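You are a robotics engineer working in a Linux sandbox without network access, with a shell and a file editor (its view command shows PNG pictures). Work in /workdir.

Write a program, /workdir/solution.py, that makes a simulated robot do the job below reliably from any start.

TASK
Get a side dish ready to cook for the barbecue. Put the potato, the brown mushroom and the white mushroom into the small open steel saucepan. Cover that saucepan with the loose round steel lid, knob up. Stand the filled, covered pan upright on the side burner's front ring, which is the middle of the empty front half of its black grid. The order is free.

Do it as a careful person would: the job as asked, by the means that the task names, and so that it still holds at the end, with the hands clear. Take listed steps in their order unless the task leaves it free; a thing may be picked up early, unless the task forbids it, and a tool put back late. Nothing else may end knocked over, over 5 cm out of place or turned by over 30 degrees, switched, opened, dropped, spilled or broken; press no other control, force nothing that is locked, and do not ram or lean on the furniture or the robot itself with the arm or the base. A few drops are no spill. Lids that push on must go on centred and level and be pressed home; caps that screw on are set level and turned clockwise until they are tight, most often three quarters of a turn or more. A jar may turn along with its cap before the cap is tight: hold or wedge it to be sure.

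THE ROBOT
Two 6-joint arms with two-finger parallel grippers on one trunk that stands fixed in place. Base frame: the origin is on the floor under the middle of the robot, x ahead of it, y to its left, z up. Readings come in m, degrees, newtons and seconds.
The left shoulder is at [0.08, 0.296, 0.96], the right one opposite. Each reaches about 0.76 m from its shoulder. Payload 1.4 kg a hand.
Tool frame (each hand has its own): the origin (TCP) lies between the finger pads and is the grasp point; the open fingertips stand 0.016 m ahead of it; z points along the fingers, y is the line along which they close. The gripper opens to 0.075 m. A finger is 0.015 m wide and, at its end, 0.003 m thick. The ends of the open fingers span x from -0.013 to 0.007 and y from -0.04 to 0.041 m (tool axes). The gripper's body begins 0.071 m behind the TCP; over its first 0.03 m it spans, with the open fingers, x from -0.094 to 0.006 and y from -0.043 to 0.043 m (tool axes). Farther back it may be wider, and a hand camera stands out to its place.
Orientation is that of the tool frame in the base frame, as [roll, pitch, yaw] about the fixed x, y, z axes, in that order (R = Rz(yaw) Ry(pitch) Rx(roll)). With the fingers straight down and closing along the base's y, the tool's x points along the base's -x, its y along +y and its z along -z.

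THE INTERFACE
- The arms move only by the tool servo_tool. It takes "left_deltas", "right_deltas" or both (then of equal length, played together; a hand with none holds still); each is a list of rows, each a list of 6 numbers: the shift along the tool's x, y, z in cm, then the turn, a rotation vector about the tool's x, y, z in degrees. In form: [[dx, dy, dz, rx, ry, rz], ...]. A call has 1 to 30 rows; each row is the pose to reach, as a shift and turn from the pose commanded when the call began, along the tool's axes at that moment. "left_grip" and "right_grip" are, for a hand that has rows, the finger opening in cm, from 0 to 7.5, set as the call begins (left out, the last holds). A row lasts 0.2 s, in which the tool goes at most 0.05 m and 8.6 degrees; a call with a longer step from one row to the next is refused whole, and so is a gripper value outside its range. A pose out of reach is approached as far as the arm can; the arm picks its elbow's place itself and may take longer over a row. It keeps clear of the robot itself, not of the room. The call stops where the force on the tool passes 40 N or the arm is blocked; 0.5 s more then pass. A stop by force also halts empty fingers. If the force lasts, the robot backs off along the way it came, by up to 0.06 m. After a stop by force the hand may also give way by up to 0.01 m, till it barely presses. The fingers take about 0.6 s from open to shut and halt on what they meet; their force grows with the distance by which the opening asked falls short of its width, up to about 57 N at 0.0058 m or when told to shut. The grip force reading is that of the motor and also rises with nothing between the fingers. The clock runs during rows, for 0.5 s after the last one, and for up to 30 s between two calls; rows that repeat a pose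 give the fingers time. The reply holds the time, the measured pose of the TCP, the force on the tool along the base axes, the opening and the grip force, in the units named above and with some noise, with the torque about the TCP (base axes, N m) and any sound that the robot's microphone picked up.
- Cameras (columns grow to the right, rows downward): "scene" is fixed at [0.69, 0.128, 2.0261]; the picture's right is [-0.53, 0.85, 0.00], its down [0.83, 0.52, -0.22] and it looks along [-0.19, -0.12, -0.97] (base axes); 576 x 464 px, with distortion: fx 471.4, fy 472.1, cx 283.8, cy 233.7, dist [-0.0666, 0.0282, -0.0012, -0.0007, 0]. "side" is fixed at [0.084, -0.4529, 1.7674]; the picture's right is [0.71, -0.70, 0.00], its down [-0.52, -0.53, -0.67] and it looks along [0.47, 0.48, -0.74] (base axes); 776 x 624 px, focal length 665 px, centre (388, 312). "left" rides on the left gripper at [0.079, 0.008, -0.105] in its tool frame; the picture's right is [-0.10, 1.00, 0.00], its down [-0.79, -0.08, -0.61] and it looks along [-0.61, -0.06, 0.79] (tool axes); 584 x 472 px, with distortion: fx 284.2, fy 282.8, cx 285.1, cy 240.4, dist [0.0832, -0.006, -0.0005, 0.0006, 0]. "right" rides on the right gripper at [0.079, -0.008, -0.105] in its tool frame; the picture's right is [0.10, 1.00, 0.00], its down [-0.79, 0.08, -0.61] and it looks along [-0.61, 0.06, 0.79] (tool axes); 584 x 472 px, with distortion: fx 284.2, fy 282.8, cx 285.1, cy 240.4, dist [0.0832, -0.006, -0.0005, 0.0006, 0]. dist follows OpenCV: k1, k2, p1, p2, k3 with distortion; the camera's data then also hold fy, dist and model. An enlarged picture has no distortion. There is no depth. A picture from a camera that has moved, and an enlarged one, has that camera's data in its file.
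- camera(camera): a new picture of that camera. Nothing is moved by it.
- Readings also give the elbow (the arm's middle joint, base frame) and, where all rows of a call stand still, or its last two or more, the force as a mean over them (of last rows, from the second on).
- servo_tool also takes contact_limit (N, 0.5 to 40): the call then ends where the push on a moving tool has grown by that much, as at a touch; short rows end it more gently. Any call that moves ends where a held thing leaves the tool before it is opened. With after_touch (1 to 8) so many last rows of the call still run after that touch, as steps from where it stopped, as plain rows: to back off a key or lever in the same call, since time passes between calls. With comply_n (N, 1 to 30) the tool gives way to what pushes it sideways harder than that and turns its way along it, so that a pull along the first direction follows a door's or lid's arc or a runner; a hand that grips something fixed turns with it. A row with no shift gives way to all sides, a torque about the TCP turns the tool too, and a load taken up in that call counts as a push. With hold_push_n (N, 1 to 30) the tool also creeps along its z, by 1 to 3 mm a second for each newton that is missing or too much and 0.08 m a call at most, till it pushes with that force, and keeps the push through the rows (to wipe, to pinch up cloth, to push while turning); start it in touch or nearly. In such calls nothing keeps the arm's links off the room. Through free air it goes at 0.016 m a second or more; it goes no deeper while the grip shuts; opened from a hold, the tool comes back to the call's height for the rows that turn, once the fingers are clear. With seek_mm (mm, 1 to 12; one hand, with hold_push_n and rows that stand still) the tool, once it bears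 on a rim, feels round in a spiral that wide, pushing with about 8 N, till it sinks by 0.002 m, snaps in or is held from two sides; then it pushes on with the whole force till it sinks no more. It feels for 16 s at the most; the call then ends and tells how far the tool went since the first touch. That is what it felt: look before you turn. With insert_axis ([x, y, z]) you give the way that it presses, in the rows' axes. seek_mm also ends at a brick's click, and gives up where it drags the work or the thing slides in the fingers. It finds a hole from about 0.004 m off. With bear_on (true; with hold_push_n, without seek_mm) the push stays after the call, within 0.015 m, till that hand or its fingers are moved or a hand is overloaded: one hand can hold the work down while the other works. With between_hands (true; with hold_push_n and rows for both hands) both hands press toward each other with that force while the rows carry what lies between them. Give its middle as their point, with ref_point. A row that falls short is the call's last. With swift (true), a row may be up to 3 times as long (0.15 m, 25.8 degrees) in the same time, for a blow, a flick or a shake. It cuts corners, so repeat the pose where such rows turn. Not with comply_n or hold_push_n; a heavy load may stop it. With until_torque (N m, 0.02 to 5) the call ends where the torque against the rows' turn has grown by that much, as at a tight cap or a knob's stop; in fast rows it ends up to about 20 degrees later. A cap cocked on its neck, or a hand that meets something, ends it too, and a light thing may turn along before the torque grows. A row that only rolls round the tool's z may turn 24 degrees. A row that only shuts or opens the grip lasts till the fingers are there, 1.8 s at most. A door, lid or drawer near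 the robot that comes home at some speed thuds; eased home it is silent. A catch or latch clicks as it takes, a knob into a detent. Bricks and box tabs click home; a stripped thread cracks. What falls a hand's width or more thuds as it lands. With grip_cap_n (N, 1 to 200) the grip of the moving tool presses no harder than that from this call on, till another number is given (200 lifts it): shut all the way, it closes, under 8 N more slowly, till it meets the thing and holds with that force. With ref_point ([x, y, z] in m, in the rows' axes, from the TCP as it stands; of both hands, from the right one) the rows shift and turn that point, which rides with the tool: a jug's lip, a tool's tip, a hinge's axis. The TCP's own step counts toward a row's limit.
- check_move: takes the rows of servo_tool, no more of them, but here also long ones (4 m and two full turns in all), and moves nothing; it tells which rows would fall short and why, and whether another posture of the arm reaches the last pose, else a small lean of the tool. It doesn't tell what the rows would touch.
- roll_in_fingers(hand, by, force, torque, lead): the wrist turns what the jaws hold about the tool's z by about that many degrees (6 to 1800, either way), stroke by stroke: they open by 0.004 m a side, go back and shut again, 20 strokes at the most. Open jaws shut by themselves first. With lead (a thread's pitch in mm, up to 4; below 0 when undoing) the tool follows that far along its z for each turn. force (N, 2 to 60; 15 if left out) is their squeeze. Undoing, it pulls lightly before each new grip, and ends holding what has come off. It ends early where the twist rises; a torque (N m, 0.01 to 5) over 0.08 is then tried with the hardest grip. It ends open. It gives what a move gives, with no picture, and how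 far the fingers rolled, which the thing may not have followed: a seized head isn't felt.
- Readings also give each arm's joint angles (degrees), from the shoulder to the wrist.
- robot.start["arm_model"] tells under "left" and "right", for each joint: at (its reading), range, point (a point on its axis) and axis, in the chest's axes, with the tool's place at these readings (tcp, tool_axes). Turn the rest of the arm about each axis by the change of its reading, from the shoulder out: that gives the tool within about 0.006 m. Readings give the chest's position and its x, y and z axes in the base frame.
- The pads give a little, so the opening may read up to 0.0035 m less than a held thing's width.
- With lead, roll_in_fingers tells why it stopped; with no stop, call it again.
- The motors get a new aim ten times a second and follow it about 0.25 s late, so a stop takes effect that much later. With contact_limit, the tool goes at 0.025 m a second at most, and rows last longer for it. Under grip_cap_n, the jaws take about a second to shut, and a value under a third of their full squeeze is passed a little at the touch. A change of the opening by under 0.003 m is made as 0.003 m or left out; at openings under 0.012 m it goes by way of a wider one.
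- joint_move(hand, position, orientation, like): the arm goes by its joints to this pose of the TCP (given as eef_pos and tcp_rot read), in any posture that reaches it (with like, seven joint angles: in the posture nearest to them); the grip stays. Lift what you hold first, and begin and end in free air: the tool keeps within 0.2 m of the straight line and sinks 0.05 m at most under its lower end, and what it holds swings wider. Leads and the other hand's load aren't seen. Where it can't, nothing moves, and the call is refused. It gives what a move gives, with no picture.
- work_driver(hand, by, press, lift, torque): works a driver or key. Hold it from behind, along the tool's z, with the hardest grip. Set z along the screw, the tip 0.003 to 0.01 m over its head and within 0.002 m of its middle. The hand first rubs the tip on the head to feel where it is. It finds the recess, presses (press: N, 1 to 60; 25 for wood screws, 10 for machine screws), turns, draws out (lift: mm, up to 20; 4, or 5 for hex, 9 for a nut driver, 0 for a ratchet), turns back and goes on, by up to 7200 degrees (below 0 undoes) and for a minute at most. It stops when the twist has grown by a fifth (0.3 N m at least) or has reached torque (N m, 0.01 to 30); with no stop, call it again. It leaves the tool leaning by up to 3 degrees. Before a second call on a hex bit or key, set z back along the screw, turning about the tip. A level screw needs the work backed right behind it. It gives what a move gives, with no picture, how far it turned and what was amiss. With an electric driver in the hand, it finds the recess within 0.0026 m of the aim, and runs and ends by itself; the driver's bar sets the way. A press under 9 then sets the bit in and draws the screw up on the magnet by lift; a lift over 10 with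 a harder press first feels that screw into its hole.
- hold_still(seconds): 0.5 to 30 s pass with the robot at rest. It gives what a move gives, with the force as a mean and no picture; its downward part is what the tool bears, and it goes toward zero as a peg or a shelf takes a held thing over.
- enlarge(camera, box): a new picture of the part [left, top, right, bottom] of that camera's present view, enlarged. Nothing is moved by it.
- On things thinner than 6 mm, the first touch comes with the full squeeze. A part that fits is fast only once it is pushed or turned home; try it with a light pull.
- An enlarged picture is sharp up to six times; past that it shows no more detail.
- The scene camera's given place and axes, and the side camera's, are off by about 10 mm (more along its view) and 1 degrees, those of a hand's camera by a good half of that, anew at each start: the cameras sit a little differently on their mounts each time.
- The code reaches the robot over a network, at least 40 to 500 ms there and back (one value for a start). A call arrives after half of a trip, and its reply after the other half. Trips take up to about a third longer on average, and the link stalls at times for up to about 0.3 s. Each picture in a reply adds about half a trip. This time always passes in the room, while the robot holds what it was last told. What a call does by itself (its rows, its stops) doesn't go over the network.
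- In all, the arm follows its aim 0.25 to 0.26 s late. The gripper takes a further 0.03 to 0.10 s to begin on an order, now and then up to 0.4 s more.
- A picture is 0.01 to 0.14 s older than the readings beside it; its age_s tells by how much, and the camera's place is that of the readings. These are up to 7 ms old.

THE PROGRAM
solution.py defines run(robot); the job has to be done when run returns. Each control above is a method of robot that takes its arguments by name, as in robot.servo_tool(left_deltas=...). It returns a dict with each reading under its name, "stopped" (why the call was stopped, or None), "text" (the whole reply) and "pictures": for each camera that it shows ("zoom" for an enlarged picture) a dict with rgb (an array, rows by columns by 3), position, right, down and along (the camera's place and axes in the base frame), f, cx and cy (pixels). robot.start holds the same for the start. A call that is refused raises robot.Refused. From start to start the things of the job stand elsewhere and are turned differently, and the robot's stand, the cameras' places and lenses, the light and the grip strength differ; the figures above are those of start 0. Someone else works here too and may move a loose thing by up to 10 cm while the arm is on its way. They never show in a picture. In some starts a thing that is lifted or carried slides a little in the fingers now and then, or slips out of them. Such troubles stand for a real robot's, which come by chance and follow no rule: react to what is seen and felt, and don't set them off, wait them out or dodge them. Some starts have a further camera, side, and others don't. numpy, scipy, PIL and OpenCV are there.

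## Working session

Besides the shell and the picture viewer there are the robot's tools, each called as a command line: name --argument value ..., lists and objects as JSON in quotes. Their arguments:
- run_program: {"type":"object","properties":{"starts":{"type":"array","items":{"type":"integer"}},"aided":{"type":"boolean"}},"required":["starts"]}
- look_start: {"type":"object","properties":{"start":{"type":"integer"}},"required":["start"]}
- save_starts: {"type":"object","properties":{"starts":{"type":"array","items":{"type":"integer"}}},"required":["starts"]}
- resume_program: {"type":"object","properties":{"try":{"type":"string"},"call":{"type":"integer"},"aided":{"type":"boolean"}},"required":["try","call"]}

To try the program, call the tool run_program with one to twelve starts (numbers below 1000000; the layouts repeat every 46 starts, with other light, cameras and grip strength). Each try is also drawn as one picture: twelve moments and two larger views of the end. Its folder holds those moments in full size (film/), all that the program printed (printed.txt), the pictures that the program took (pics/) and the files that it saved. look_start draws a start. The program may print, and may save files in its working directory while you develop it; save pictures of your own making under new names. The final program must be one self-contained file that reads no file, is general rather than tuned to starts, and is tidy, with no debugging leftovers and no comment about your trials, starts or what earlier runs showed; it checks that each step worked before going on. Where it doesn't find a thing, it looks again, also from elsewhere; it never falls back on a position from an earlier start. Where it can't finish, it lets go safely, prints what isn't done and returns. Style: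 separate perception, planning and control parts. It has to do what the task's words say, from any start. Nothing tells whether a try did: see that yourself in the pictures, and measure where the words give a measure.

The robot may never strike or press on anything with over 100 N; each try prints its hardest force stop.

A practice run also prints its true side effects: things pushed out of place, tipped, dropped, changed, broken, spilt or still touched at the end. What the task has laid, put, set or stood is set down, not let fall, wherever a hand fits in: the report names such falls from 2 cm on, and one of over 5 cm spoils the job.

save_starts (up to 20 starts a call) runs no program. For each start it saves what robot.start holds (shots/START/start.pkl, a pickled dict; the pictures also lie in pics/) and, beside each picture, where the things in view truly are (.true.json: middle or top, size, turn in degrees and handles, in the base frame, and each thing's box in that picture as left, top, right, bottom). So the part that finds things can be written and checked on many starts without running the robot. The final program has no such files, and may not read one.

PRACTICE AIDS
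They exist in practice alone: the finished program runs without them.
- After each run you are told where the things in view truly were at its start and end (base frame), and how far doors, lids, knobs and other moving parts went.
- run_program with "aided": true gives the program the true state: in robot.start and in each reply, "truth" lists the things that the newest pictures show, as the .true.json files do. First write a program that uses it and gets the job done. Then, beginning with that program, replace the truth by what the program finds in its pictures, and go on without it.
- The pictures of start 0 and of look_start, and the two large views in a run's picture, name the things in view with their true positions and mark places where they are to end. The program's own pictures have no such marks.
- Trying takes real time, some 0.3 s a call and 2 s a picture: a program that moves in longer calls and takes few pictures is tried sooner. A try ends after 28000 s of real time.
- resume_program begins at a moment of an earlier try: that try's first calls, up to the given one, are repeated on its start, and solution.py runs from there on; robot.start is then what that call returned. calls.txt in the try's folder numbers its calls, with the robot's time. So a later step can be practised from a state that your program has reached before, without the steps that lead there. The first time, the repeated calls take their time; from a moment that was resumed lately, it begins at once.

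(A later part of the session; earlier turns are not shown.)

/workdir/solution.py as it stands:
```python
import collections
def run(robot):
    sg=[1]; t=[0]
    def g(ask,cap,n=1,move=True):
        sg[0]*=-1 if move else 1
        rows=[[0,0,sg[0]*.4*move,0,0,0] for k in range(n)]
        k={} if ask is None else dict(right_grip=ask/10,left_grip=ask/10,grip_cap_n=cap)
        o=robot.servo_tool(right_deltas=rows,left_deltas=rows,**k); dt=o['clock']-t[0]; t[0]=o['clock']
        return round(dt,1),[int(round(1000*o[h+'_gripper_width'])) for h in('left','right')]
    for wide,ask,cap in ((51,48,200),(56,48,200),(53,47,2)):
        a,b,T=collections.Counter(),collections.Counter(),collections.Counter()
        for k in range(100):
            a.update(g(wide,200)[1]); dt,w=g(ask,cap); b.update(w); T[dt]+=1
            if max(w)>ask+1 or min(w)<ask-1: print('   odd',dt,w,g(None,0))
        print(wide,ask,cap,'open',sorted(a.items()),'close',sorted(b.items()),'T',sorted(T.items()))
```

run_program --starts '[0]' --aided true

```text
start 0: the program ran to its end; ended at 710 s after 600 calls; force stops 0; side effects: none; picture: runs/029_start0/film.png
truly, at the start (base frame, m): mushroom middle [0.488, 0.047, 0.942], turned -45.0 degrees; small saucepan middle [0.441, -0.084, 0.986], turned -167.0 degrees; mushroom middle [0.566, 0.065, 0.942], turned -45.0 degrees; potato middle [0.557, -0.204, 0.946], turned -45.0 degrees; small saucepan lid middle [0.663, -0.38, 0.939], turned -9.0 degrees; front ring top [0.528, 0.297, 0.948], turned -77.0 degrees; side burner igniter button middle [0.355, 0.283, 0.828], slid to -0.0 (shut 0.0, open 0.005); rear ring knob middle [0.355, 0.219, 0.766], turned to 0.0 degrees (shut 0.0, open 180.0); front ring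 knob middle [0.327, 0.34, 0.761], turned to 0.0 degrees (shut 0.0, open 180.0); side burner drip tray middle [0.533, 0.309, 0.65], slid to 0.0 (shut 0.0, open 0.36); pan support middle [0.696, 0.346, 0.911], turned -77.0 degrees
truly, at the end (base frame, m): mushroom middle [0.488, 0.047, 0.942], turned -45.0 degrees; small saucepan middle [0.441, -0.084, 0.986], turned -167.0 degrees; mushroom middle [0.566, 0.065, 0.942], turned -45.0 degrees; potato middle [0.557, -0.204, 0.946], turned -45.0 degrees; small saucepan lid middle [0.663, -0.38, 0.939], turned -9.0 degrees; front ring top [0.528, 0.297, 0.948], turned -77.0 degrees; side burner igniter button middle [0.355, 0.283, 0.828], slid to -0.0 (shut 0.0, open 0.005); rear ring knob middle [0.355, 0.219, 0.766], turned to 0.0 degrees (shut 0.0, open 180.0); front ring knob middle [0.327, 0.34, 0.761], turned to 0.0 degrees (shut 0.0, open 180.0); side burner drip tray middle [0.533, 0.309, 0.65], slid to 0.0 (shut 0.0, open 0.36); pan support middle [0.696, 0.346, 0.911], turned -77.0 degrees
truly, parts that move: side burner igniter button slides from 0 (shut) to 5 (open) mm: -0 at the start, -0 to -0 on the way, -0 at the end; rear ring knob turns from 0 (shut) to 180 (open) degrees: 0 at the start, 0 to 0 on the way, 0 at the end; front ring knob turns from 0 (shut) to 180 (open) degrees: 0 at the start, 0 to 0 on the way, 0 at the end; side burner drip tray slides from 0 (shut) to 360 (open) mm: 0 at the start, 0 to 0 on the way, 0 at the end
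51 48 200 open [(51, 200)] close [(48, 200)] T [(0.7, 3), (0.8, 15), (1.2, 27), (1.3, 54), (1.5, 1)]
56 48 200 open [(56, 200)] close [(48, 200)] T [(0.7, 1), (0.8, 20), (1.2, 22), (1.3, 53), (1.4, 3), (1.5, 1)]
53 47 2 open [(52, 11), (53, 172), (54, 17)] close [(46, 117), (47, 81), (48, 2)] T [(0.7, 2), (0.8, 16), (0.9, 1), (1.2, 25), (1.3, 53), (1.4, 1), (1.5, 2)]
```

```bash
cd /workdir && cp dev/stub.py solution.py && cat solution.py && wc -l src/*.py && cat src/f_control.py
```

```text
import sys; sys.path.insert(0,'/workdir/dev')
from wrap import *
def run(robot): guarded(robot,sol.run)
  170 src/a_geometry.py
  413 src/b_shapes.py
  300 src/c_vision.py
  282 src/d_world.py
  343 src/e_planning.py
   93 src/f_control.py
  330 src/g_job.py
 1931 total


# ----------------------------------------------------------------------------------------------
# Control: an arm that follows poses, allowing for its joint errors, friction and sag
# ----------------------------------------------------------------------------------------------

class Arm:
    """Joints are as read; with offsets added they are the true ones, and bias is what the command adds."""
    USUAL_OFFSETS = np.array([0, 1.0, -0.5, 1.0, 0, 0]) * DEG
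    MOST_ROWS = 30

    def __init__(self, robot, hand):
        self.robot, self.hand = robot, hand
        self.offsets, self.bias = self.USUAL_OFFSETS, np.zeros(6)
        self.load = self.grip = None
        self.weight, self.weight_point = 0.0, np.zeros(3)
        self.note(robot.start)
        self.command = self.joints

    def note(self, reply):
        self.reading = shift(*reply[f"{self.hand}_eef_pos"])
        self.reading[:3, :3] = Rotation.from_euler("xyz", reply[f"{self.hand}_tcp_rot"], degrees=True).as_matrix()
        self.joints = solve_joints(self.hand, self.reading)[0]
        self.opening, self.posture = reply[f"{self.hand}_gripper_width"], reply[f"{self.hand}_joint angles"]

    @property
    def pose(self):
        return forward(self.hand, self.joints + self.offsets)

    def commands_for(self, poses):
        joints = solve_joints(self.hand, poses)[0] - self.offsets
        commands = joints - sag(self.hand, joints, self.weight_point, self.weight) + self.bias
        return np.clip(commands, JOINT_LOW + 1.5 * DEG, JOINT_HIGH - 1.5 * DEG)

    def send(self, commands, opening=None, **options):
        """One call that runs through joint commands."""
        relative = inverse(forward(self.hand, self.command)) @ forward(self.hand, commands)
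        turns = Rotation.from_matrix(relative[:, :3, :3]).as_rotvec(degrees=True)
        options[f"{self.hand}_deltas"] = np.column_stack([100 * relative[:, :3, 3], turns]).tolist()
        if opening is not None:
            options[f"{self.hand}_grip"] = float(np.clip(100 * opening, 0, 7.5))
        reply = self.robot.servo_tool(**options)
        self.note(reply)
        if reply["stopped"] or "out of reach" in reply["text"]:
            self.bias = np.zeros(6)
            self.command = self.commands_for(self.pose)
            self.anchor()
            raise Trouble(f"the {self.hand} arm was stopped")
        self.command = commands[-1]

    def follow(self, poses, speed=0.11, at_once=False):
        """Moves smoothly through true poses at up to that speed, or at once: in a single call."""
        way = np.vstack([np.linspace(self.command, self.commands_for(poses[0]), 8), self.commands_for(poses[1:])])
        frames = forward(self.hand, way)
        steps = np.array([change_between(*pair) for pair in zip(frames, frames[1:])])
        rows = np.r_[0, np.cumsum(np.maximum(norm(steps[:, :3]), 0.25 * norm(steps[:, 3:])) / (0.2 * speed) + 1e-6)]
        calls = 1 if at_once else int(np.ceil(rows[-1] / 22))
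        count = min(int(np.ceil(1.25 * rows[-1] / calls)) + 2, self.MOST_ROWS)
        paces = np.minimum(np.minimum(np.arange(count), np.arange(count)[::-1]) + 0.7, 0.2 * count + 1)
        for call in range(calls):
            stops = (call + np.cumsum(paces) / paces.sum()) / calls * rows[-1]
            self.send(resampled(way, np.interp(stops, rows, np.arange(len(way)))))

    def move(self, pose, speed=0.06):
        self.follow(between(self.pose, pose, np.linspace(0, 1, 12)), speed)

    def settle(self, pose, tolerance=2 * MM, tries=3):
        """Adds to the command until the hand rests at the pose."""
        for _ in range(tries):
            error = change_between(self.pose, pose)
            if max(norm(error[:3]), 0.1 * norm(error[3:])) < tolerance:
                break
            missing = solve_joints(self.hand, pose)[0] - self.joints - self.offsets
            self.bias = self.bias + self.command + 0.8 * missing - self.commands_for(pose)
            self.send(np.linspace(self.command, self.commands_for(pose), 4)[1:])

    def relax(self):
        """Takes away all push and pull, so that the hand stays where it is when it opens."""
        self.weight, self.bias = 0.0, np.zeros(6)
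        self.move(self.pose, 0.03)

    def set_fingers(self, opening, force=200.0):
        self.send(np.array([self.command] * 2), opening, grip_cap_n=force)

    def anchor(self):
        """Makes the robot's commanded pose equal to the one kept here."""
        pose = forward(self.hand, self.command)
        angles = Rotation.from_matrix(pose[:3, :3]).as_euler("xyz", degrees=True)
        try:
            self.note(self.robot.joint_move(hand=self.hand, position=pose[:3, 3].tolist(),
                                            orientation=angles.tolist(), like=list(self.posture)))
        except self.robot.Refused:
            self.command = self.joints
```

```bash
cd /workdir && cat src/g_job.py
```

```text
class Worker:
    """One hand at work: it takes things up and sets them down, guided by the cameras."""
    LOOKOUT = np.array([0, -20, 90, 82, 0, 0]) * DEG
    WORST_COST, HEAVY, PRESS = 150, 5.0, 4.0

    def __init__(self, world, hand):
        self.world, self.hand, self.arm = world, hand, world.arms[hand]
        self.way_out, self.opening = None, Gripper.WIDE
        self.awake = self.at_rest = self.alarmed = False

    def get_ready(self):
        if not self.awake:
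            self.wake()
        elif not self.at_rest:
            self.recover()

    def wake(self):
        """Brings the hand up to its lookout and calibrates its camera."""
        arm, world = self.arm, self.world
        world.calibrate_mount(self.hand, world.robot.start["pictures"][self.hand])
        if arm.pose[2, 3] < 0.97:
            arm.move(drawn_back(self.hand, arm.pose, 0.02, 0.985 - arm.pose[2, 3]), 0.12)
        self.park()
        world.calibrate_mount(self.hand, world.robot.camera(camera=self.hand)["pictures"][self.hand])
        self.awake = True

    def way(self, start, end):
        arm, world = self.arm, self.world
        load = world.things.get(arm.load)
        return plan_way(self.hand, start, end, round(arm.opening, 2), world.standing(), load, arm.grip)[1]

    def park(self, swing=0.0):
        self.arm.bias, self.way_out, self.at_rest = np.zeros(6), None, False
        self.arm.follow(self.way(self.arm.pose, forward(self.hand, self.LOOKOUT + [swing, 0, 0, 0, 0, 0])))
        self.arm.anchor()
        self.at_rest = True

    def step_aside(self, angle):
        """Swings the arm outward about its base, so that it hides other things and sees other things."""
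        arm, swing = self.arm, angle if self.hand == "left" else -angle
        if not arm.load:
            self.park(swing)
        elif arm.weight < self.HEAVY:
            base = shift(*ARM_BASE[self.hand])
            high = lifted(self.hand, arm.pose, 0.01, max(COUNTER + 0.19 - arm.pose[2, 3], 0))
            arm.move(high)
            arm.follow(base @ turn("z", np.linspace(0, swing, 12)) @ inverse(base) @ high)

    def watch(self, name, overhead=False):
        """Corrects the estimates round a thing. A doubt of the hand's camera alone is heeded once."""
        close = self.world.look_at(name, self.hand) if name != "side burner" else None
        above = self.world.look_at(name, "scene") if overhead or close is False else None
        if above is False or close is False and above is None and not self.alarmed:
            self.alarmed = True
            raise Trouble(f"the {name} is not where it was")

    def revise(self, family, row):
        cost, row = replan(family, row)
        if cost > self.WORST_COST:
            raise Trouble(f"the {family.name} cannot be moved as planned")
        return row

    def go(self, pose, speed=0.05):
        self.arm.move(pose, speed)
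        self.arm.settle(pose)

    def holds(self, name):
        return 0.68 < self.arm.opening / self.world[name].width < 1.25

    def approach(self, family, row):
        """Brings the hand to the thing in stages, with a look after each; returns the revised row."""
        arm, name = self.arm, family.name

        def stage(fraction):
            target, stand_off = family.poses(row[None])
            return between(stand_off[0], target[0], [fraction])[0]

        self.opening, self.at_rest = family.opening, False
        arm.set_fingers(self.opening)
        way = self.way(arm.pose, stage(0))
        arm.follow(way[:max(np.argmax(norm(way[:, :3, 3] - way[-1, :3, 3]) < 0.08), 2)])
        self.watch(name, overhead=True)
        row = self.revise(family, row)
        arm.follow(self.way(arm.pose, stage(0)))
        arm.settle(stage(0))
        self.watch(name, overhead=True)
        row = self.revise(family, row)
        self.way_out = stage(0)
        for fraction in (0.5, 1):
            self.go(stage(fraction))
            self.watch(name)
        arm.settle(stage(1))
        return row

    def slide(self, slide, row):
        arm, world = self.arm, self.world
        row = self.approach(slide, row)
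        touch, pull = slide.poses(row[None])[0][0], slide.pulls(row[None])[0]
        arm.weight, arm.weight_point = -self.PRESS, slide.TIP
        arm.move(touch, 0.03)
        arm.move(pull @ touch, 0.03)
        world.put(world["lid"].at(shift(*arm.pose[:2, 3] - touch[:2, 3], 0) @ world["lid"].pose), spread(10, 1, 1, 3))
        arm.relax()
        arm.move(raised(arm.pose, 0.04))
        self.park()

    def transfer(self, transfer, row):
        row = self.approach(transfer, row)
        self.grip(transfer.name)
        self.deliver(transfer.place, transfer.split(row)[1])

    def deliver(self, place, row=None):
        self.at_rest = False
        self.set_down(place, self.carry_to(place, row))
        self.park()
        self.alarmed = False

    def grip(self, name):
        arm, world = self.arm, self.world
        arm.set_fingers(0, world[name].squeeze)
        if not self.holds(name):
            raise Trouble(f"the fingers did not close on the {name}")
        arm.grip, arm.load = inverse(arm.pose) @ world[name].pose, name
        world.belief.reset(name, spread(3, 3, 3, 3))
        world.look_at(name, self.hand)

    def carry_to(self, place, row):
        """Lifts the thing and takes it to the entry of its place; a heavy one without a halt."""
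        arm, thing = self.arm, self.world[self.arm.load]
        cost, row = plan(place) if row is None else replan(place, row)
        if cost > 4:
            cost, row = min((cost, row), plan(place), key=lambda option: option[0])
        if cost > self.WORST_COST:
            raise Trouble(f"the {thing.name} cannot be set down as it is held")
        heavy = thing.weight > self.HEAVY
        clear = lifted(self.hand, arm.pose, 0.005, 0.065 if heavy else 0.035)
        way = self.way(clear, place.poses(row[None])[1][0])
        arm.weight, arm.weight_point = thing.weight, carry(arm.grip, thing.weight_point[None])[0]
        self.way_out = None
        arm.follow(np.vstack([between(arm.pose, clear, np.linspace(0, 0.9, 8)), way]), at_once=heavy)
        return row

    def set_down(self, place, row):
        """Lowers the thing in stages, with a look before each; a heavy one is let go only once it stands."""
        arm, world, name = self.arm, self.world, self.arm.load
        heavy = arm.weight > self.HEAVY

        def stage(fraction):
            release, entry = place.poses(row[None])
            return between(entry[0], release[0], [fraction])[0]

        for fraction in (0, 0.45, 0.75) if heavy else (0, 0.5, 0.85, 1):
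            if not self.holds(name):
                raise Trouble(f"the {name} has slipped out")
            self.watch(place.base, overhead=fraction == 0 or not isinstance(place, IntoPan))
            row = self.revise(place, row)
            self.way_out = stage(0)
            self.go(stage(fraction), 0.04)
        self.watch(place.base, overhead=not isinstance(place, IntoPan))
        if heavy:
            arm.weight, arm.bias = 0.0, np.zeros(6)
            arm.move(stage(1), 0.02)
            arm.relax()
        else:
            arm.settle(stage(1))
        self.way_out = place.exits(arm.pose, stage(0))
        self.opening = max(place.opening, arm.opening + place.LOOSENING)
        self.let_go(place.rest_level(world[name].pose))
        arm.move(self.way_out)

    def let_go(self, level):
        """Opens the fingers; the thing is expected at that level under them."""
        arm, world = self.arm, self.world
        thing = world[arm.load].tumbled()
        arm.load, arm.weight = None, 0.0
        world.put(thing.resting(*thing.position[:2], heading(thing.pose), level - thing.rest_height), thing.unrest)
        if world.knows("saucepan"):
            world.stow_vegetables()
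        arm.set_fingers(self.opening)

    def recover(self):
        """After trouble: finds out whether the hand still holds its thing, and backs away."""
        arm, world = self.arm, self.world
        if arm.load:
            thing = world[arm.load]
            arm.set_fingers(0, thing.squeeze)
            if not self.holds(thing.name):
                self.let_go(world.floor_under(thing) + thing.rest_height)
        else:
            arm.relax()
            arm.set_fingers(self.opening)
        way_out, self.way_out = self.way_out, None
        if way_out is not None:
            arm.move(way_out)
        if not arm.load:
            self.park()
        self.at_rest = True

    def put_away(self):
        """Frees the hand: it sets its thing on the counter, or else lowers it where it is."""
        arm, world = self.arm, self.world
        if arm.load:
            try:
                self.deliver(OnCounter(world, self.hand, arm.load))
            except (Trouble, world.robot.Refused):
                self.recover()
        if arm.load:
            thing = world[arm.load]
            level = world.floor_under(thing) + thing.rest_height
            arm.weight = 0.0
            arm.move(raised(arm.pose, level - thing.position[2]), 0.03)
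            self.way_out = arm.pose @ shift(0, 0, -0.06)
            self.let_go(level)
            self.recover()


# ----------------------------------------------------------------------------------------------
# The job
# ----------------------------------------------------------------------------------------------

class Job:
    MOST_STEPS, GOOD_COST, FAIR_COST = 18, 4, 8
    MUSHROOMS = ("brown mushroom", "white mushroom")

    def __init__(self, robot):
        self.world = World(robot, {hand: Arm(robot, hand) for hand in HANDS})
        self.workers = {hand: Worker(self.world, hand) for hand in HANDS}
        self.troubles = (Trouble, robot.Refused)
        self.easings = {"potato": 1, "lid": 3}

    def survey(self):
        """Finds all things; where one is not found, the arms step aside and the hands' cameras help."""
        world, fresh = self.world, not self.world.knows("side burner")
        for thing in world.standing("side burner"):
            world.belief.loosen(thing.name, spread(2, 0, 0, 2))
        for angle in np.array([0, 25, -20]) * DEG:
            if angle:
                for worker in self.workers.values():
                    worker.step_aside(angle)
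            world.search("scene")
            if world.is_standing("saucepan"):
                world.inspect_pan()
            for hand in HANDS:
                if angle and world.unknown():
                    world.search(hand)
            if not world.unknown():
                break
        else:
            raise Trouble("not found: " + ", ".join(world.unknown()))
        if fresh:
            for hand in HANDS:
                world.look_at("saucepan", hand)

    def open_steps(self):
        """What is not done yet, in order: each thing with the kind of its place."""
        world = self.world
        steps = [("potato", PotatoIntoPan), *((name, MushroomIntoPan) for name in self.MUSHROOMS), ("lid", OnPan)]
        steps = [(name, place_kind) for name, place_kind in steps if name not in world.riders]
        if not world.is_standing("saucepan") or norm(world["saucepan"].position - world["side burner"].ring) > 0.02:
            steps.append(("saucepan", OnRing))
        return steps

    def best_transfer(self, steps):
        """The cost, the row and the family of the best way to do one of some steps; the nearer hand comes first."""
        options = []
        for name, place_kind in steps:
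            distances = {hand: norm(self.world[name].position - ARM_BASE[hand]) for hand in HANDS}
            for rank, hand in enumerate(sorted(HANDS, key=distances.get)):
                if (rank == 0 or distances[hand] < 0.8) and all(option[0] > self.GOOD_COST for option in options):
                    transfer = Transfer(self.world, hand, name, place_kind)
                    options.append((*plan(transfer), transfer))
        return min(options, key=lambda option: option[0])

    def ease(self, name, hand, cost):
        """Slides a far lid nearer, or lays an awkward potato better; tells whether it did."""
        worker = self.workers[hand]
        if not self.easings.get(name) or self.world.floor_under(self.world[name]) > COUNTER:
            return False
        if name == "lid" and cost > self.GOOD_COST:
            family, act = Slide(self.world, hand), worker.slide
        elif name == "potato" and cost > self.FAIR_COST:
            family, act = Transfer(self.world, hand, name, OnCounter), worker.transfer
        else:
            return False
        easing_cost, row = plan(family)
        if easing_cost < cost:
            act(family, row)
            self.easings[name] -= 1
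        return easing_cost < cost

    def do_next(self, steps):
        for hand, worker in self.workers.items():
            if worker.arm.load:
                name = worker.arm.load
                return worker.deliver(dict(steps)[name](self.world, hand, name))
        cost, row, transfer = self.best_transfer([step for step in steps if step[1] is steps[0][1]])
        if not self.ease(transfer.name, transfer.hand, cost):
            if cost > Worker.WORST_COST:
                raise Trouble(f"the {transfer.name} is out of reach")
            self.workers[transfer.hand].transfer(transfer, row)

    def run(self):
        for _ in range(self.MOST_STEPS):
            try:
                for worker in self.workers.values():
                    worker.get_ready()
                self.survey()
                if not self.open_steps():
                    print("Done: the filled and covered saucepan stands on the front ring.")
                    return
                self.do_next(self.open_steps())
            except self.troubles as trouble:
                print(f"Trouble: {trouble}.")
        self.give_up()

    def give_up(self):
        for worker in self.workers.values():
            try:
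                worker.get_ready()
                worker.put_away()
            except self.troubles as trouble:
                print(f"Trouble: {trouble}.")
        for name, place_kind in self.open_steps():
            print(f"Not done: the {name} is not {place_kind.words}.")


def run(robot):
    Job(robot).run()
```

```bash
cd /workdir && cat src/e_planning.py
```

```text
# ----------------------------------------------------------------------------------------------
# Planning: grasps, placements and ways that the arms can reach and that touch nothing
# ----------------------------------------------------------------------------------------------

def minimise(cost, low, high, size=90, rounds=45, guess=None):
    """Differential evolution in a box; cost takes a stack of parameter rows."""
    random = np.random.default_rng(0)
    pool = random.uniform(low, high, (8 * size, len(low)))
    if guess is not None:
        pool = guess + np.linspace(0, 1, len(pool))[:, None] * (pool - guess)
    costs = cost(pool)
    for _ in range(rounds):
        order = np.argsort(costs)[:size]
        pool, costs = pool[order], costs[order]
        leader, first, second = (pool[random.integers(n, size=size)] for n in (size // 5, size, size))
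        trial = pool + random.uniform(0.3, 0.9, (size, 1)) * (leader - pool + first - second)
        trial = np.clip(np.where(random.random(pool.shape) < 0.9, trial, pool), low, high)
        trial_costs = cost(trial)
        pool = np.where((trial_costs < costs)[:, None], trial, pool)
        costs = np.minimum(trial_costs, costs)
    return costs.min(), pool[np.argmin(costs)]


def strain(margin, wanted):
    """Nothing where a margin is as large as wanted, 1 where half of it is left, and steep from there."""
    missing = 2 * np.maximum(1 - margin / wanted, 0)
    return np.where(missing < 2, 0.5 * (missing ** 2 + missing ** 4), 18 * missing - 26)


def arm_strain(hand, poses, opening, obstacles, gaps):
    """The strain of reach and of clearance; gaps are those wanted for the fingers and for the rest of the arm."""
    joints, room = solve_joints(hand, poses)
    fingers = Gripper.finger_points(opening)
    body, body_radii = Gripper.body_balls()
    arm, arm_radii = arm_balls(hand, joints)
    rest = clearance(np.concatenate([carry(poses, body), arm], axis=-2), obstacles, np.r_[body_radii, arm_radii])
    return strain(room, 8 * MM) + strain(clearance(carry(poses, fingers), obstacles), gaps[0]) + strain(rest, gaps[1])


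def sag_strain(hand, poses, load, grips):
    """The robot takes an arm for blocked if it rests too far below its command."""
    joints = solve_joints(hand, poses)[0]
    commands = joints - sag(hand, joints, carry(grips, load.weight_point[None])[..., 0, :], load.weight)
    return strain(0.078 - norm(forward(hand, commands)[..., :3, 3] - poses[..., :3, 3]), 0.035)


def passage_cost(hand, inner, outer, opening, obstacles, gaps, load=None, grip=None):
    """The cost of the straight passage between a pose at a thing and one away from it, for stacks of both."""
    poses = between(inner, outer, (0, 0.25, 0.55, 1))
    cost = arm_strain(hand, poses, opening, obstacles, gaps)
    if load is not None:
        wanted = np.array([2, 4, 5, 10])[:, None] * MM
        cost += strain(clearance(carry(raised(poses, 3 * MM) @ grip, load.hull), obstacles), wanted)
    return 0.5 * cost.max(axis=0) + 0.5 * cost[0]


def pitched(hand, poses, angle):
    """The poses turned about their own origins so that the fingers point farther out from the arm's base."""
    ray = poses[..., :3, 3] - ARM_BASE[hand]
    facing = turn("z", np.arctan2(ray[..., 1], ray[..., 0]))
    result = facing @ turn("y", -angle) @ np.swapaxes(facing, -1, -2) @ poses
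    result[..., :3, 3] = poses[..., :3, 3]
    return result


def drawn_back(hand, poses, back, up):
    ray = unit((poses[..., :3, 3] - ARM_BASE[hand]) * [1, 1, 0])
    return shift(-back * ray[..., 0], -back * ray[..., 1], up) @ poses


def lifted(hand, pose, back, up):
    """The pose drawn back and raised, with the fingers turned outward as far as the arm's reach asks for."""
    options = pitched(hand, np.array([drawn_back(hand, pose, back, up)] * 13), np.arange(13) * 2 * DEG)
    return options[np.argmax(np.minimum(solve_joints(hand, options)[1], 6 * MM))]


class Pick:
    """A family of grasps: the hand's turn, the place in the fingers and the side from which it comes."""
    STAND_OFF, GAPS = 0.06, (6 * MM, 12 * MM)
    low = np.array([-130 * DEG, 0, -118 * DEG, -7 * MM, -12 * MM, 0, -50 * DEG, 0])
    high = np.array([130 * DEG, 100 * DEG, 118 * DEG, 0, 8 * MM, 1, 30 * DEG, 25 * DEG])
    steps = np.array([8 * DEG, 4 * DEG, 8 * DEG, MM, MM, 0.1, 5 * DEG, 3 * DEG])

    def __init__(self, world, hand, name):
        self.world, self.hand, self.name = world, hand, name
        self.opening = min(world[name].width + 0.022, Gripper.WIDE)

    def poses(self, rows):
        """The hand's poses at the thing and at the stand-off from which it comes."""
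        thing = self.world[self.name]
        yaw, tilt, roll, across, ahead, along, side, pitch = rows.T
        centres = carry(thing.pose, thing.grip_points(along))
        grasps = shift(*centres.T) @ tool_turn(yaw, tilt, roll) @ shift(-across, 0, -ahead)
        stand_offs = grasps @ shift(self.STAND_OFF * np.sin(side), 0, -self.STAND_OFF * np.cos(side))
        return grasps, pitched(self.hand, stand_offs, pitch)

    def cost(self, rows):
        thing, (grasps, stand_offs) = self.world[self.name], self.poses(rows)
        _, _, _, across, ahead, _, side, pitch = rows.T
        manner = ((across + 4 * MM) / (6 * MM)) ** 2 + ((ahead + 3 * MM) / (12 * MM)) ** 2 + 0.3 * side ** 2 + pitch ** 2
        view = strain(carry(grasps, Gripper.CAMERA[None])[:, 0, 2] - COUNTER - 0.01, 0.025)
        return (manner + view + thing.grip_cost(inverse(thing.pose) @ grasps)
                + passage_cost(self.hand, grasps, stand_offs, self.opening, self.world.standing(), self.GAPS))


class Place:
    """A family of placements. Subclasses give the thing's poses, their cost and the rise to the entry above them.

    The last two numbers of a row tell how far the entry is drawn back and turned outward.
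    """
    base, GAPS, LOOSENING = "side burner", (6 * MM, 14 * MM), 18 * MM

    def __init__(self, world, hand, name):
        self.world, self.hand, self.name = world, hand, name
        self.opening = min(world[name].width + self.LOOSENING, Gripper.WIDE)

    def poses(self, rows, grips=None):
        """The hand's poses at the release and at the entry."""
        goals = self.goals(rows)
        releases = goals @ inverse(self.world.arms[self.hand].grip if grips is None else grips)
        entries = drawn_back(self.hand, releases, rows[:, -2], self.rise(goals))
        return releases, pitched(self.hand, entries, rows[:, -1])

    def rise(self, goals):
        return 0.04

    def exits(self, releases, entries):
        return releases @ shift(0, 0, -0.06)

    def goal_cost(self, goals):
        return 0.0

    def rest_level(self, goals):
        """The height at which the thing comes to rest."""
        return goals[..., 2, 3]

    def cost(self, rows, grips=None):
        grips = self.world.arms[self.hand].grip if grips is None else grips
        thing, obstacles = self.world[self.name], self.world.standing(self.name)
        releases, entries = self.poses(rows, grips)
        manner = (rows[:, -2] / 0.1) ** 2 + rows[:, -1] ** 2
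        leaving = arm_strain(self.hand, self.exits(releases, entries), self.opening, obstacles, self.GAPS)
        return (manner + self.goal_cost(self.goals(rows)) + sag_strain(self.hand, entries, thing, grips) + 0.3 * leaving
                + passage_cost(self.hand, releases, entries, self.opening, obstacles, self.GAPS, thing, grips))


class IntoPan(Place):
    """As deep in the pan as the hand can go."""
    base, words, GAPS, LOOSENING = "saucepan", "in the saucepan", (4 * MM, 8 * MM), 7 * MM
    low = np.array([-0.043, -0.043, 0, -2 * np.pi, -40 * DEG, -40 * DEG, 0, 0])
    high = np.array([0.043, 0.043, 0.06, 2 * np.pi, 40 * DEG, 40 * DEG, 0.06, 30 * DEG])
    steps = np.array([6 * MM, 6 * MM, 8 * MM, 15 * DEG, 15 * DEG, 15 * DEG, 10 * MM, 4 * DEG])

    def floor(self):
        """The pose of the thing when it stands in the middle of the empty pan."""
        return shift(*self.world["saucepan"].position + (Pan.FLOOR + self.world[self.name].rest_height) * UP)

    def goals(self, rows):
        x, y, height, yaw, roll, pitch = rows[:, :6].T
        return self.floor() @ shift(x, y, height) @ turn("z", yaw) @ turn("y", pitch) @ turn("x", roll)

    def rise(self, goals):
        return self.floor()[2, 3] + Pan.HEIGHT + 0.014 - goals[:, 2, 3]

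    def exits(self, releases, entries):
        return entries

    def rest_level(self, goals):
        return self.floor()[2, 3]


class PotatoIntoPan(IntoPan):
    """To one side, so that the mushrooms find room beside it."""

    def goal_cost(self, goals):
        middle = inverse(goals) @ self.floor()
        crowding = np.maximum(0.018 - np.abs(middle[:, 1, 3]), 0) / 0.009
        return ((goals[:, 2, 3] - self.floor()[2, 3]) / 0.010) ** 2 + (lean(goals) / (30 * DEG)) ** 2 + crowding ** 2


class MushroomIntoPan(IntoPan):
    """By the wall, where it comes to lie low and, if it is the first, leaves a low place for the second."""
    BALL, ROUND = 0.023, Pan.BORE - 0.026

    def __init__(self, world, hand, name):
        super().__init__(world, hand, name)
        contents = world.contents()
        spots = world["saucepan"].position + self.ROUND * spokes(72, -np.pi, np.pi)
        heights = np.arange(Pan.FLOOR + self.BALL, 0.13, 0.002)
        columns = spots[:, None, None] + heights[:, None, None] * UP
        rests = np.max(np.where(clearance(columns, contents) < self.BALL, heights, heights[0]), axis=1)
        apart = norm(spots[:, None] - spots) > 2.15 * self.BALL
        highest = np.maximum(rests, np.where(apart, rests, np.inf).min(axis=1)) if len(contents) < 2 else rests
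        self.rests = rests + world["saucepan"].position[2]
        self.spot_costs = 3 * strain(Pan.HEIGHT - self.BALL - highest + 0.004, 0.025) + (rests - heights[0]) / 0.02

    def look_up(self, table, goals):
        offsets = goals - self.floor()
        spots = (np.arctan2(offsets[..., 1, 3], offsets[..., 0, 3]) + np.pi) / (2 * np.pi) * len(table) - 0.5
        return np.interp(spots, np.arange(len(table)), table, period=len(table))

    def rest_level(self, goals):
        return self.look_up(self.rests, goals)

    def goal_cost(self, goals):
        radius, fall = norm((goals - self.floor())[:, :2, 3]), goals[:, 2, 3] - self.rest_level(goals)
        return (self.look_up(self.spot_costs, goals) + ((radius - self.ROUND) / 0.007) ** 2 + (fall / 0.009) ** 2
                + (lean(goals) / (50 * DEG)) ** 2)


class OnSpot(Place):
    """Level on a spot, and turned as little as the arm allows."""
    low, high = np.array([-2 * np.pi, 0, 0]), np.array([2 * np.pi, 0.03, 0])
    steps = np.array([10 * DEG, 10 * MM, DEG])

    def goals(self, rows):
        return shift(*self.spot()) @ turn("z", rows[:, 0])

    def goal_cost(self, goals):
        return (wrap(heading(goals) - heading(self.world[self.name].pose)) / (120 * DEG)) ** 2


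class OnPan(OnSpot):
    base, words = "saucepan", "on the saucepan"
    high = np.array([2 * np.pi, 0.04, 8 * DEG])

    def spot(self):
        return self.world["saucepan"].position + Pan.HEIGHT * UP


class OnRing(OnSpot):
    words, LOOSENING = "on the front ring", 32 * MM

    def spot(self):
        return self.world["side burner"].ring


class OnCounter(Place):
    """On a free part of the counter where the hand can take the thing again with ease."""
    low, high = np.array([0.35, -0.7, -2 * np.pi, 0, 0]), np.array([0.9, 0.4, 2 * np.pi, 0.04, 10 * DEG])
    steps = np.array([5 * MM, 5 * MM, 10 * DEG, 10 * MM, 3 * DEG])

    def goals(self, rows):
        return shift(rows[:, 0], rows[:, 1], COUNTER + self.world[self.name].rest_height) @ turn("z", rows[:, 2])

    def goal_cost(self, goals):
        thing, spots = self.world[self.name], goals[:, :3, 3]
        rays = (spots - ARM_BASE[self.hand]) * [1, 1, 0]
        askew = np.sum(unit(rays) * goals[:, :3, 1], axis=1) * isinstance(thing, Potato)
        room = clearance(carry(goals, thing.hull), self.world.standing(self.name, "side burner"))
        return (((norm(rays) - 0.54) / 0.06) ** 2 + (askew / 0.4) ** 2 + (norm(spots - thing.position) / 0.25) ** 2
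                + strain(room, 0.04) + strain(self.world["side burner"].from_edge(spots) - thing.extent, 0.03))


class Transfer:
    """A family of grasps, each together with the placement that follows it."""

    def __init__(self, world, hand, name, place_kind):
        self.pick, self.place = pick, place = Pick(world, hand, name), place_kind(world, hand, name)
        self.world, self.hand, self.name, self.opening = world, hand, name, pick.opening
        self.low, self.high = np.r_[pick.low, place.low], np.r_[pick.high, place.high]
        self.steps = np.r_[pick.steps, place.steps]

    def split(self, rows):
        return np.split(rows, [len(Pick.low)], axis=-1)

    def poses(self, rows):
        return self.pick.poses(self.split(rows)[0])

    def cost(self, rows):
        pick_rows, place_rows = self.split(rows)
        grips = inverse(self.pick.poses(pick_rows)[0]) @ self.world[self.name].pose
        return self.pick.cost(pick_rows) + self.place.cost(place_rows, grips)


class Slide:
    """A family of ways to draw the lid nearer, with the shut fingertips pressed on its knob."""
    name, opening, TIP, WANTED_RADIUS, GAPS = "lid", 0.0, np.array([2, 0, 16]) * MM, 0.63, (6 * MM, 14 * MM)
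    low, high = np.array([-130, 50, -100, -45]) * DEG, np.array([130, 80, 100, 45]) * DEG
    steps = np.array([8, 4, 5, 5]) * DEG

    def __init__(self, world, hand):
        self.world, self.hand = world, hand

    def poses(self, rows):
        yaw, tilt, roll, _ = rows.T
        touches = shift(*self.world["lid"].position + 0.04 * UP) @ tool_turn(yaw, tilt, roll) @ shift(*-self.TIP)
        return touches, drawn_back(self.hand, touches, 0.025, 0.035)

    def pulls(self, rows):
        ray = (self.world["lid"].position - ARM_BASE[self.hand]) * [1, 1, 0]
        length = max(norm(ray) - self.WANTED_RADIUS, 0.03)
        return shift(*(turn("z", rows[:, 3])[:, :3, :3] @ unit(ray) * -length).T)

    def cost(self, rows):
        (touches, stand_offs), pulls = self.poses(rows), self.pulls(rows)
        lid, others = self.world["lid"], self.world.standing("lid")
        manner = ((np.abs(rows[:, 2]) - 90 * DEG) / (15 * DEG)) ** 2 + ((rows[:, 1] - 68 * DEG) / (10 * DEG)) ** 2
        room = clearance(carry(pulls @ lid.pose, lid.hull), self.world.standing("lid", "side burner"))
        return (manner + (rows[:, 3] / (30 * DEG)) ** 2 + strain(room, 0.02)
                + passage_cost(self.hand, touches, stand_offs, self.opening, others, self.GAPS)
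                + arm_strain(self.hand, pulls @ touches, self.opening, others, self.GAPS))


def plan(family):
    """The cost and the row of the best member of a family."""
    return minimise(family.cost, family.low, family.high, rounds=7 * len(family.low))


def replan(family, row):
    """The cost and the row of the best member of a family near a given one, by what is known now."""
    low, high = np.maximum(family.low, row - family.steps), np.minimum(family.high, row + family.steps)
    return minimise(lambda rows: family.cost(rows) + 0.1 * np.sum(((rows - row) / family.steps) ** 2, axis=1),
                    low, high, size=30, rounds=20, guess=row)


def plan_way(hand, start, end, opening, obstacles, load=None, grip=None):
    """Poses from start to end: a straight line in the joints, bowed so as to keep clear of things."""
    first, last = solve_joints(hand, np.array([start, end]))[0]

    def ways(rows, count):
        part = np.linspace(0, 1, count)[:, None, None]
        bows = np.sin(np.pi * part) * rows[:, :6] + 0.5 * np.sin(2 * np.pi * part) * rows[:, 6:]
        return first + part * (last - first) + bows

    def cost(rows):
        joints = ways(rows, 26)[1:-1]
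        poses = forward(hand, joints)
        total = arm_strain(hand, poses, opening, obstacles, (20 * MM, 24 * MM))
        total += strain(joints[..., 2] - JOINT_LOW[2], 10 * DEG)
        if load is not None:
            total += strain(clearance(carry(poses @ grip, load.hull), obstacles), 18 * MM)
            total += load.stays_level * (lean(poses @ grip) / (6 * DEG)) ** 2
        return total.max(axis=0) + total.mean(axis=0) + np.sum(rows ** 2, axis=1)

    best = np.zeros(12)
    least = cost(best[None])[0]
    if least > 0.2:
        reach = np.tile([15, 25, 30, 30, 20, 25], 2) * DEG
        least, best = minimise(cost, -reach, reach, size=40, rounds=35, guess=best)
    return least, forward(hand, ways(best[None], 40)[:, 0])
```

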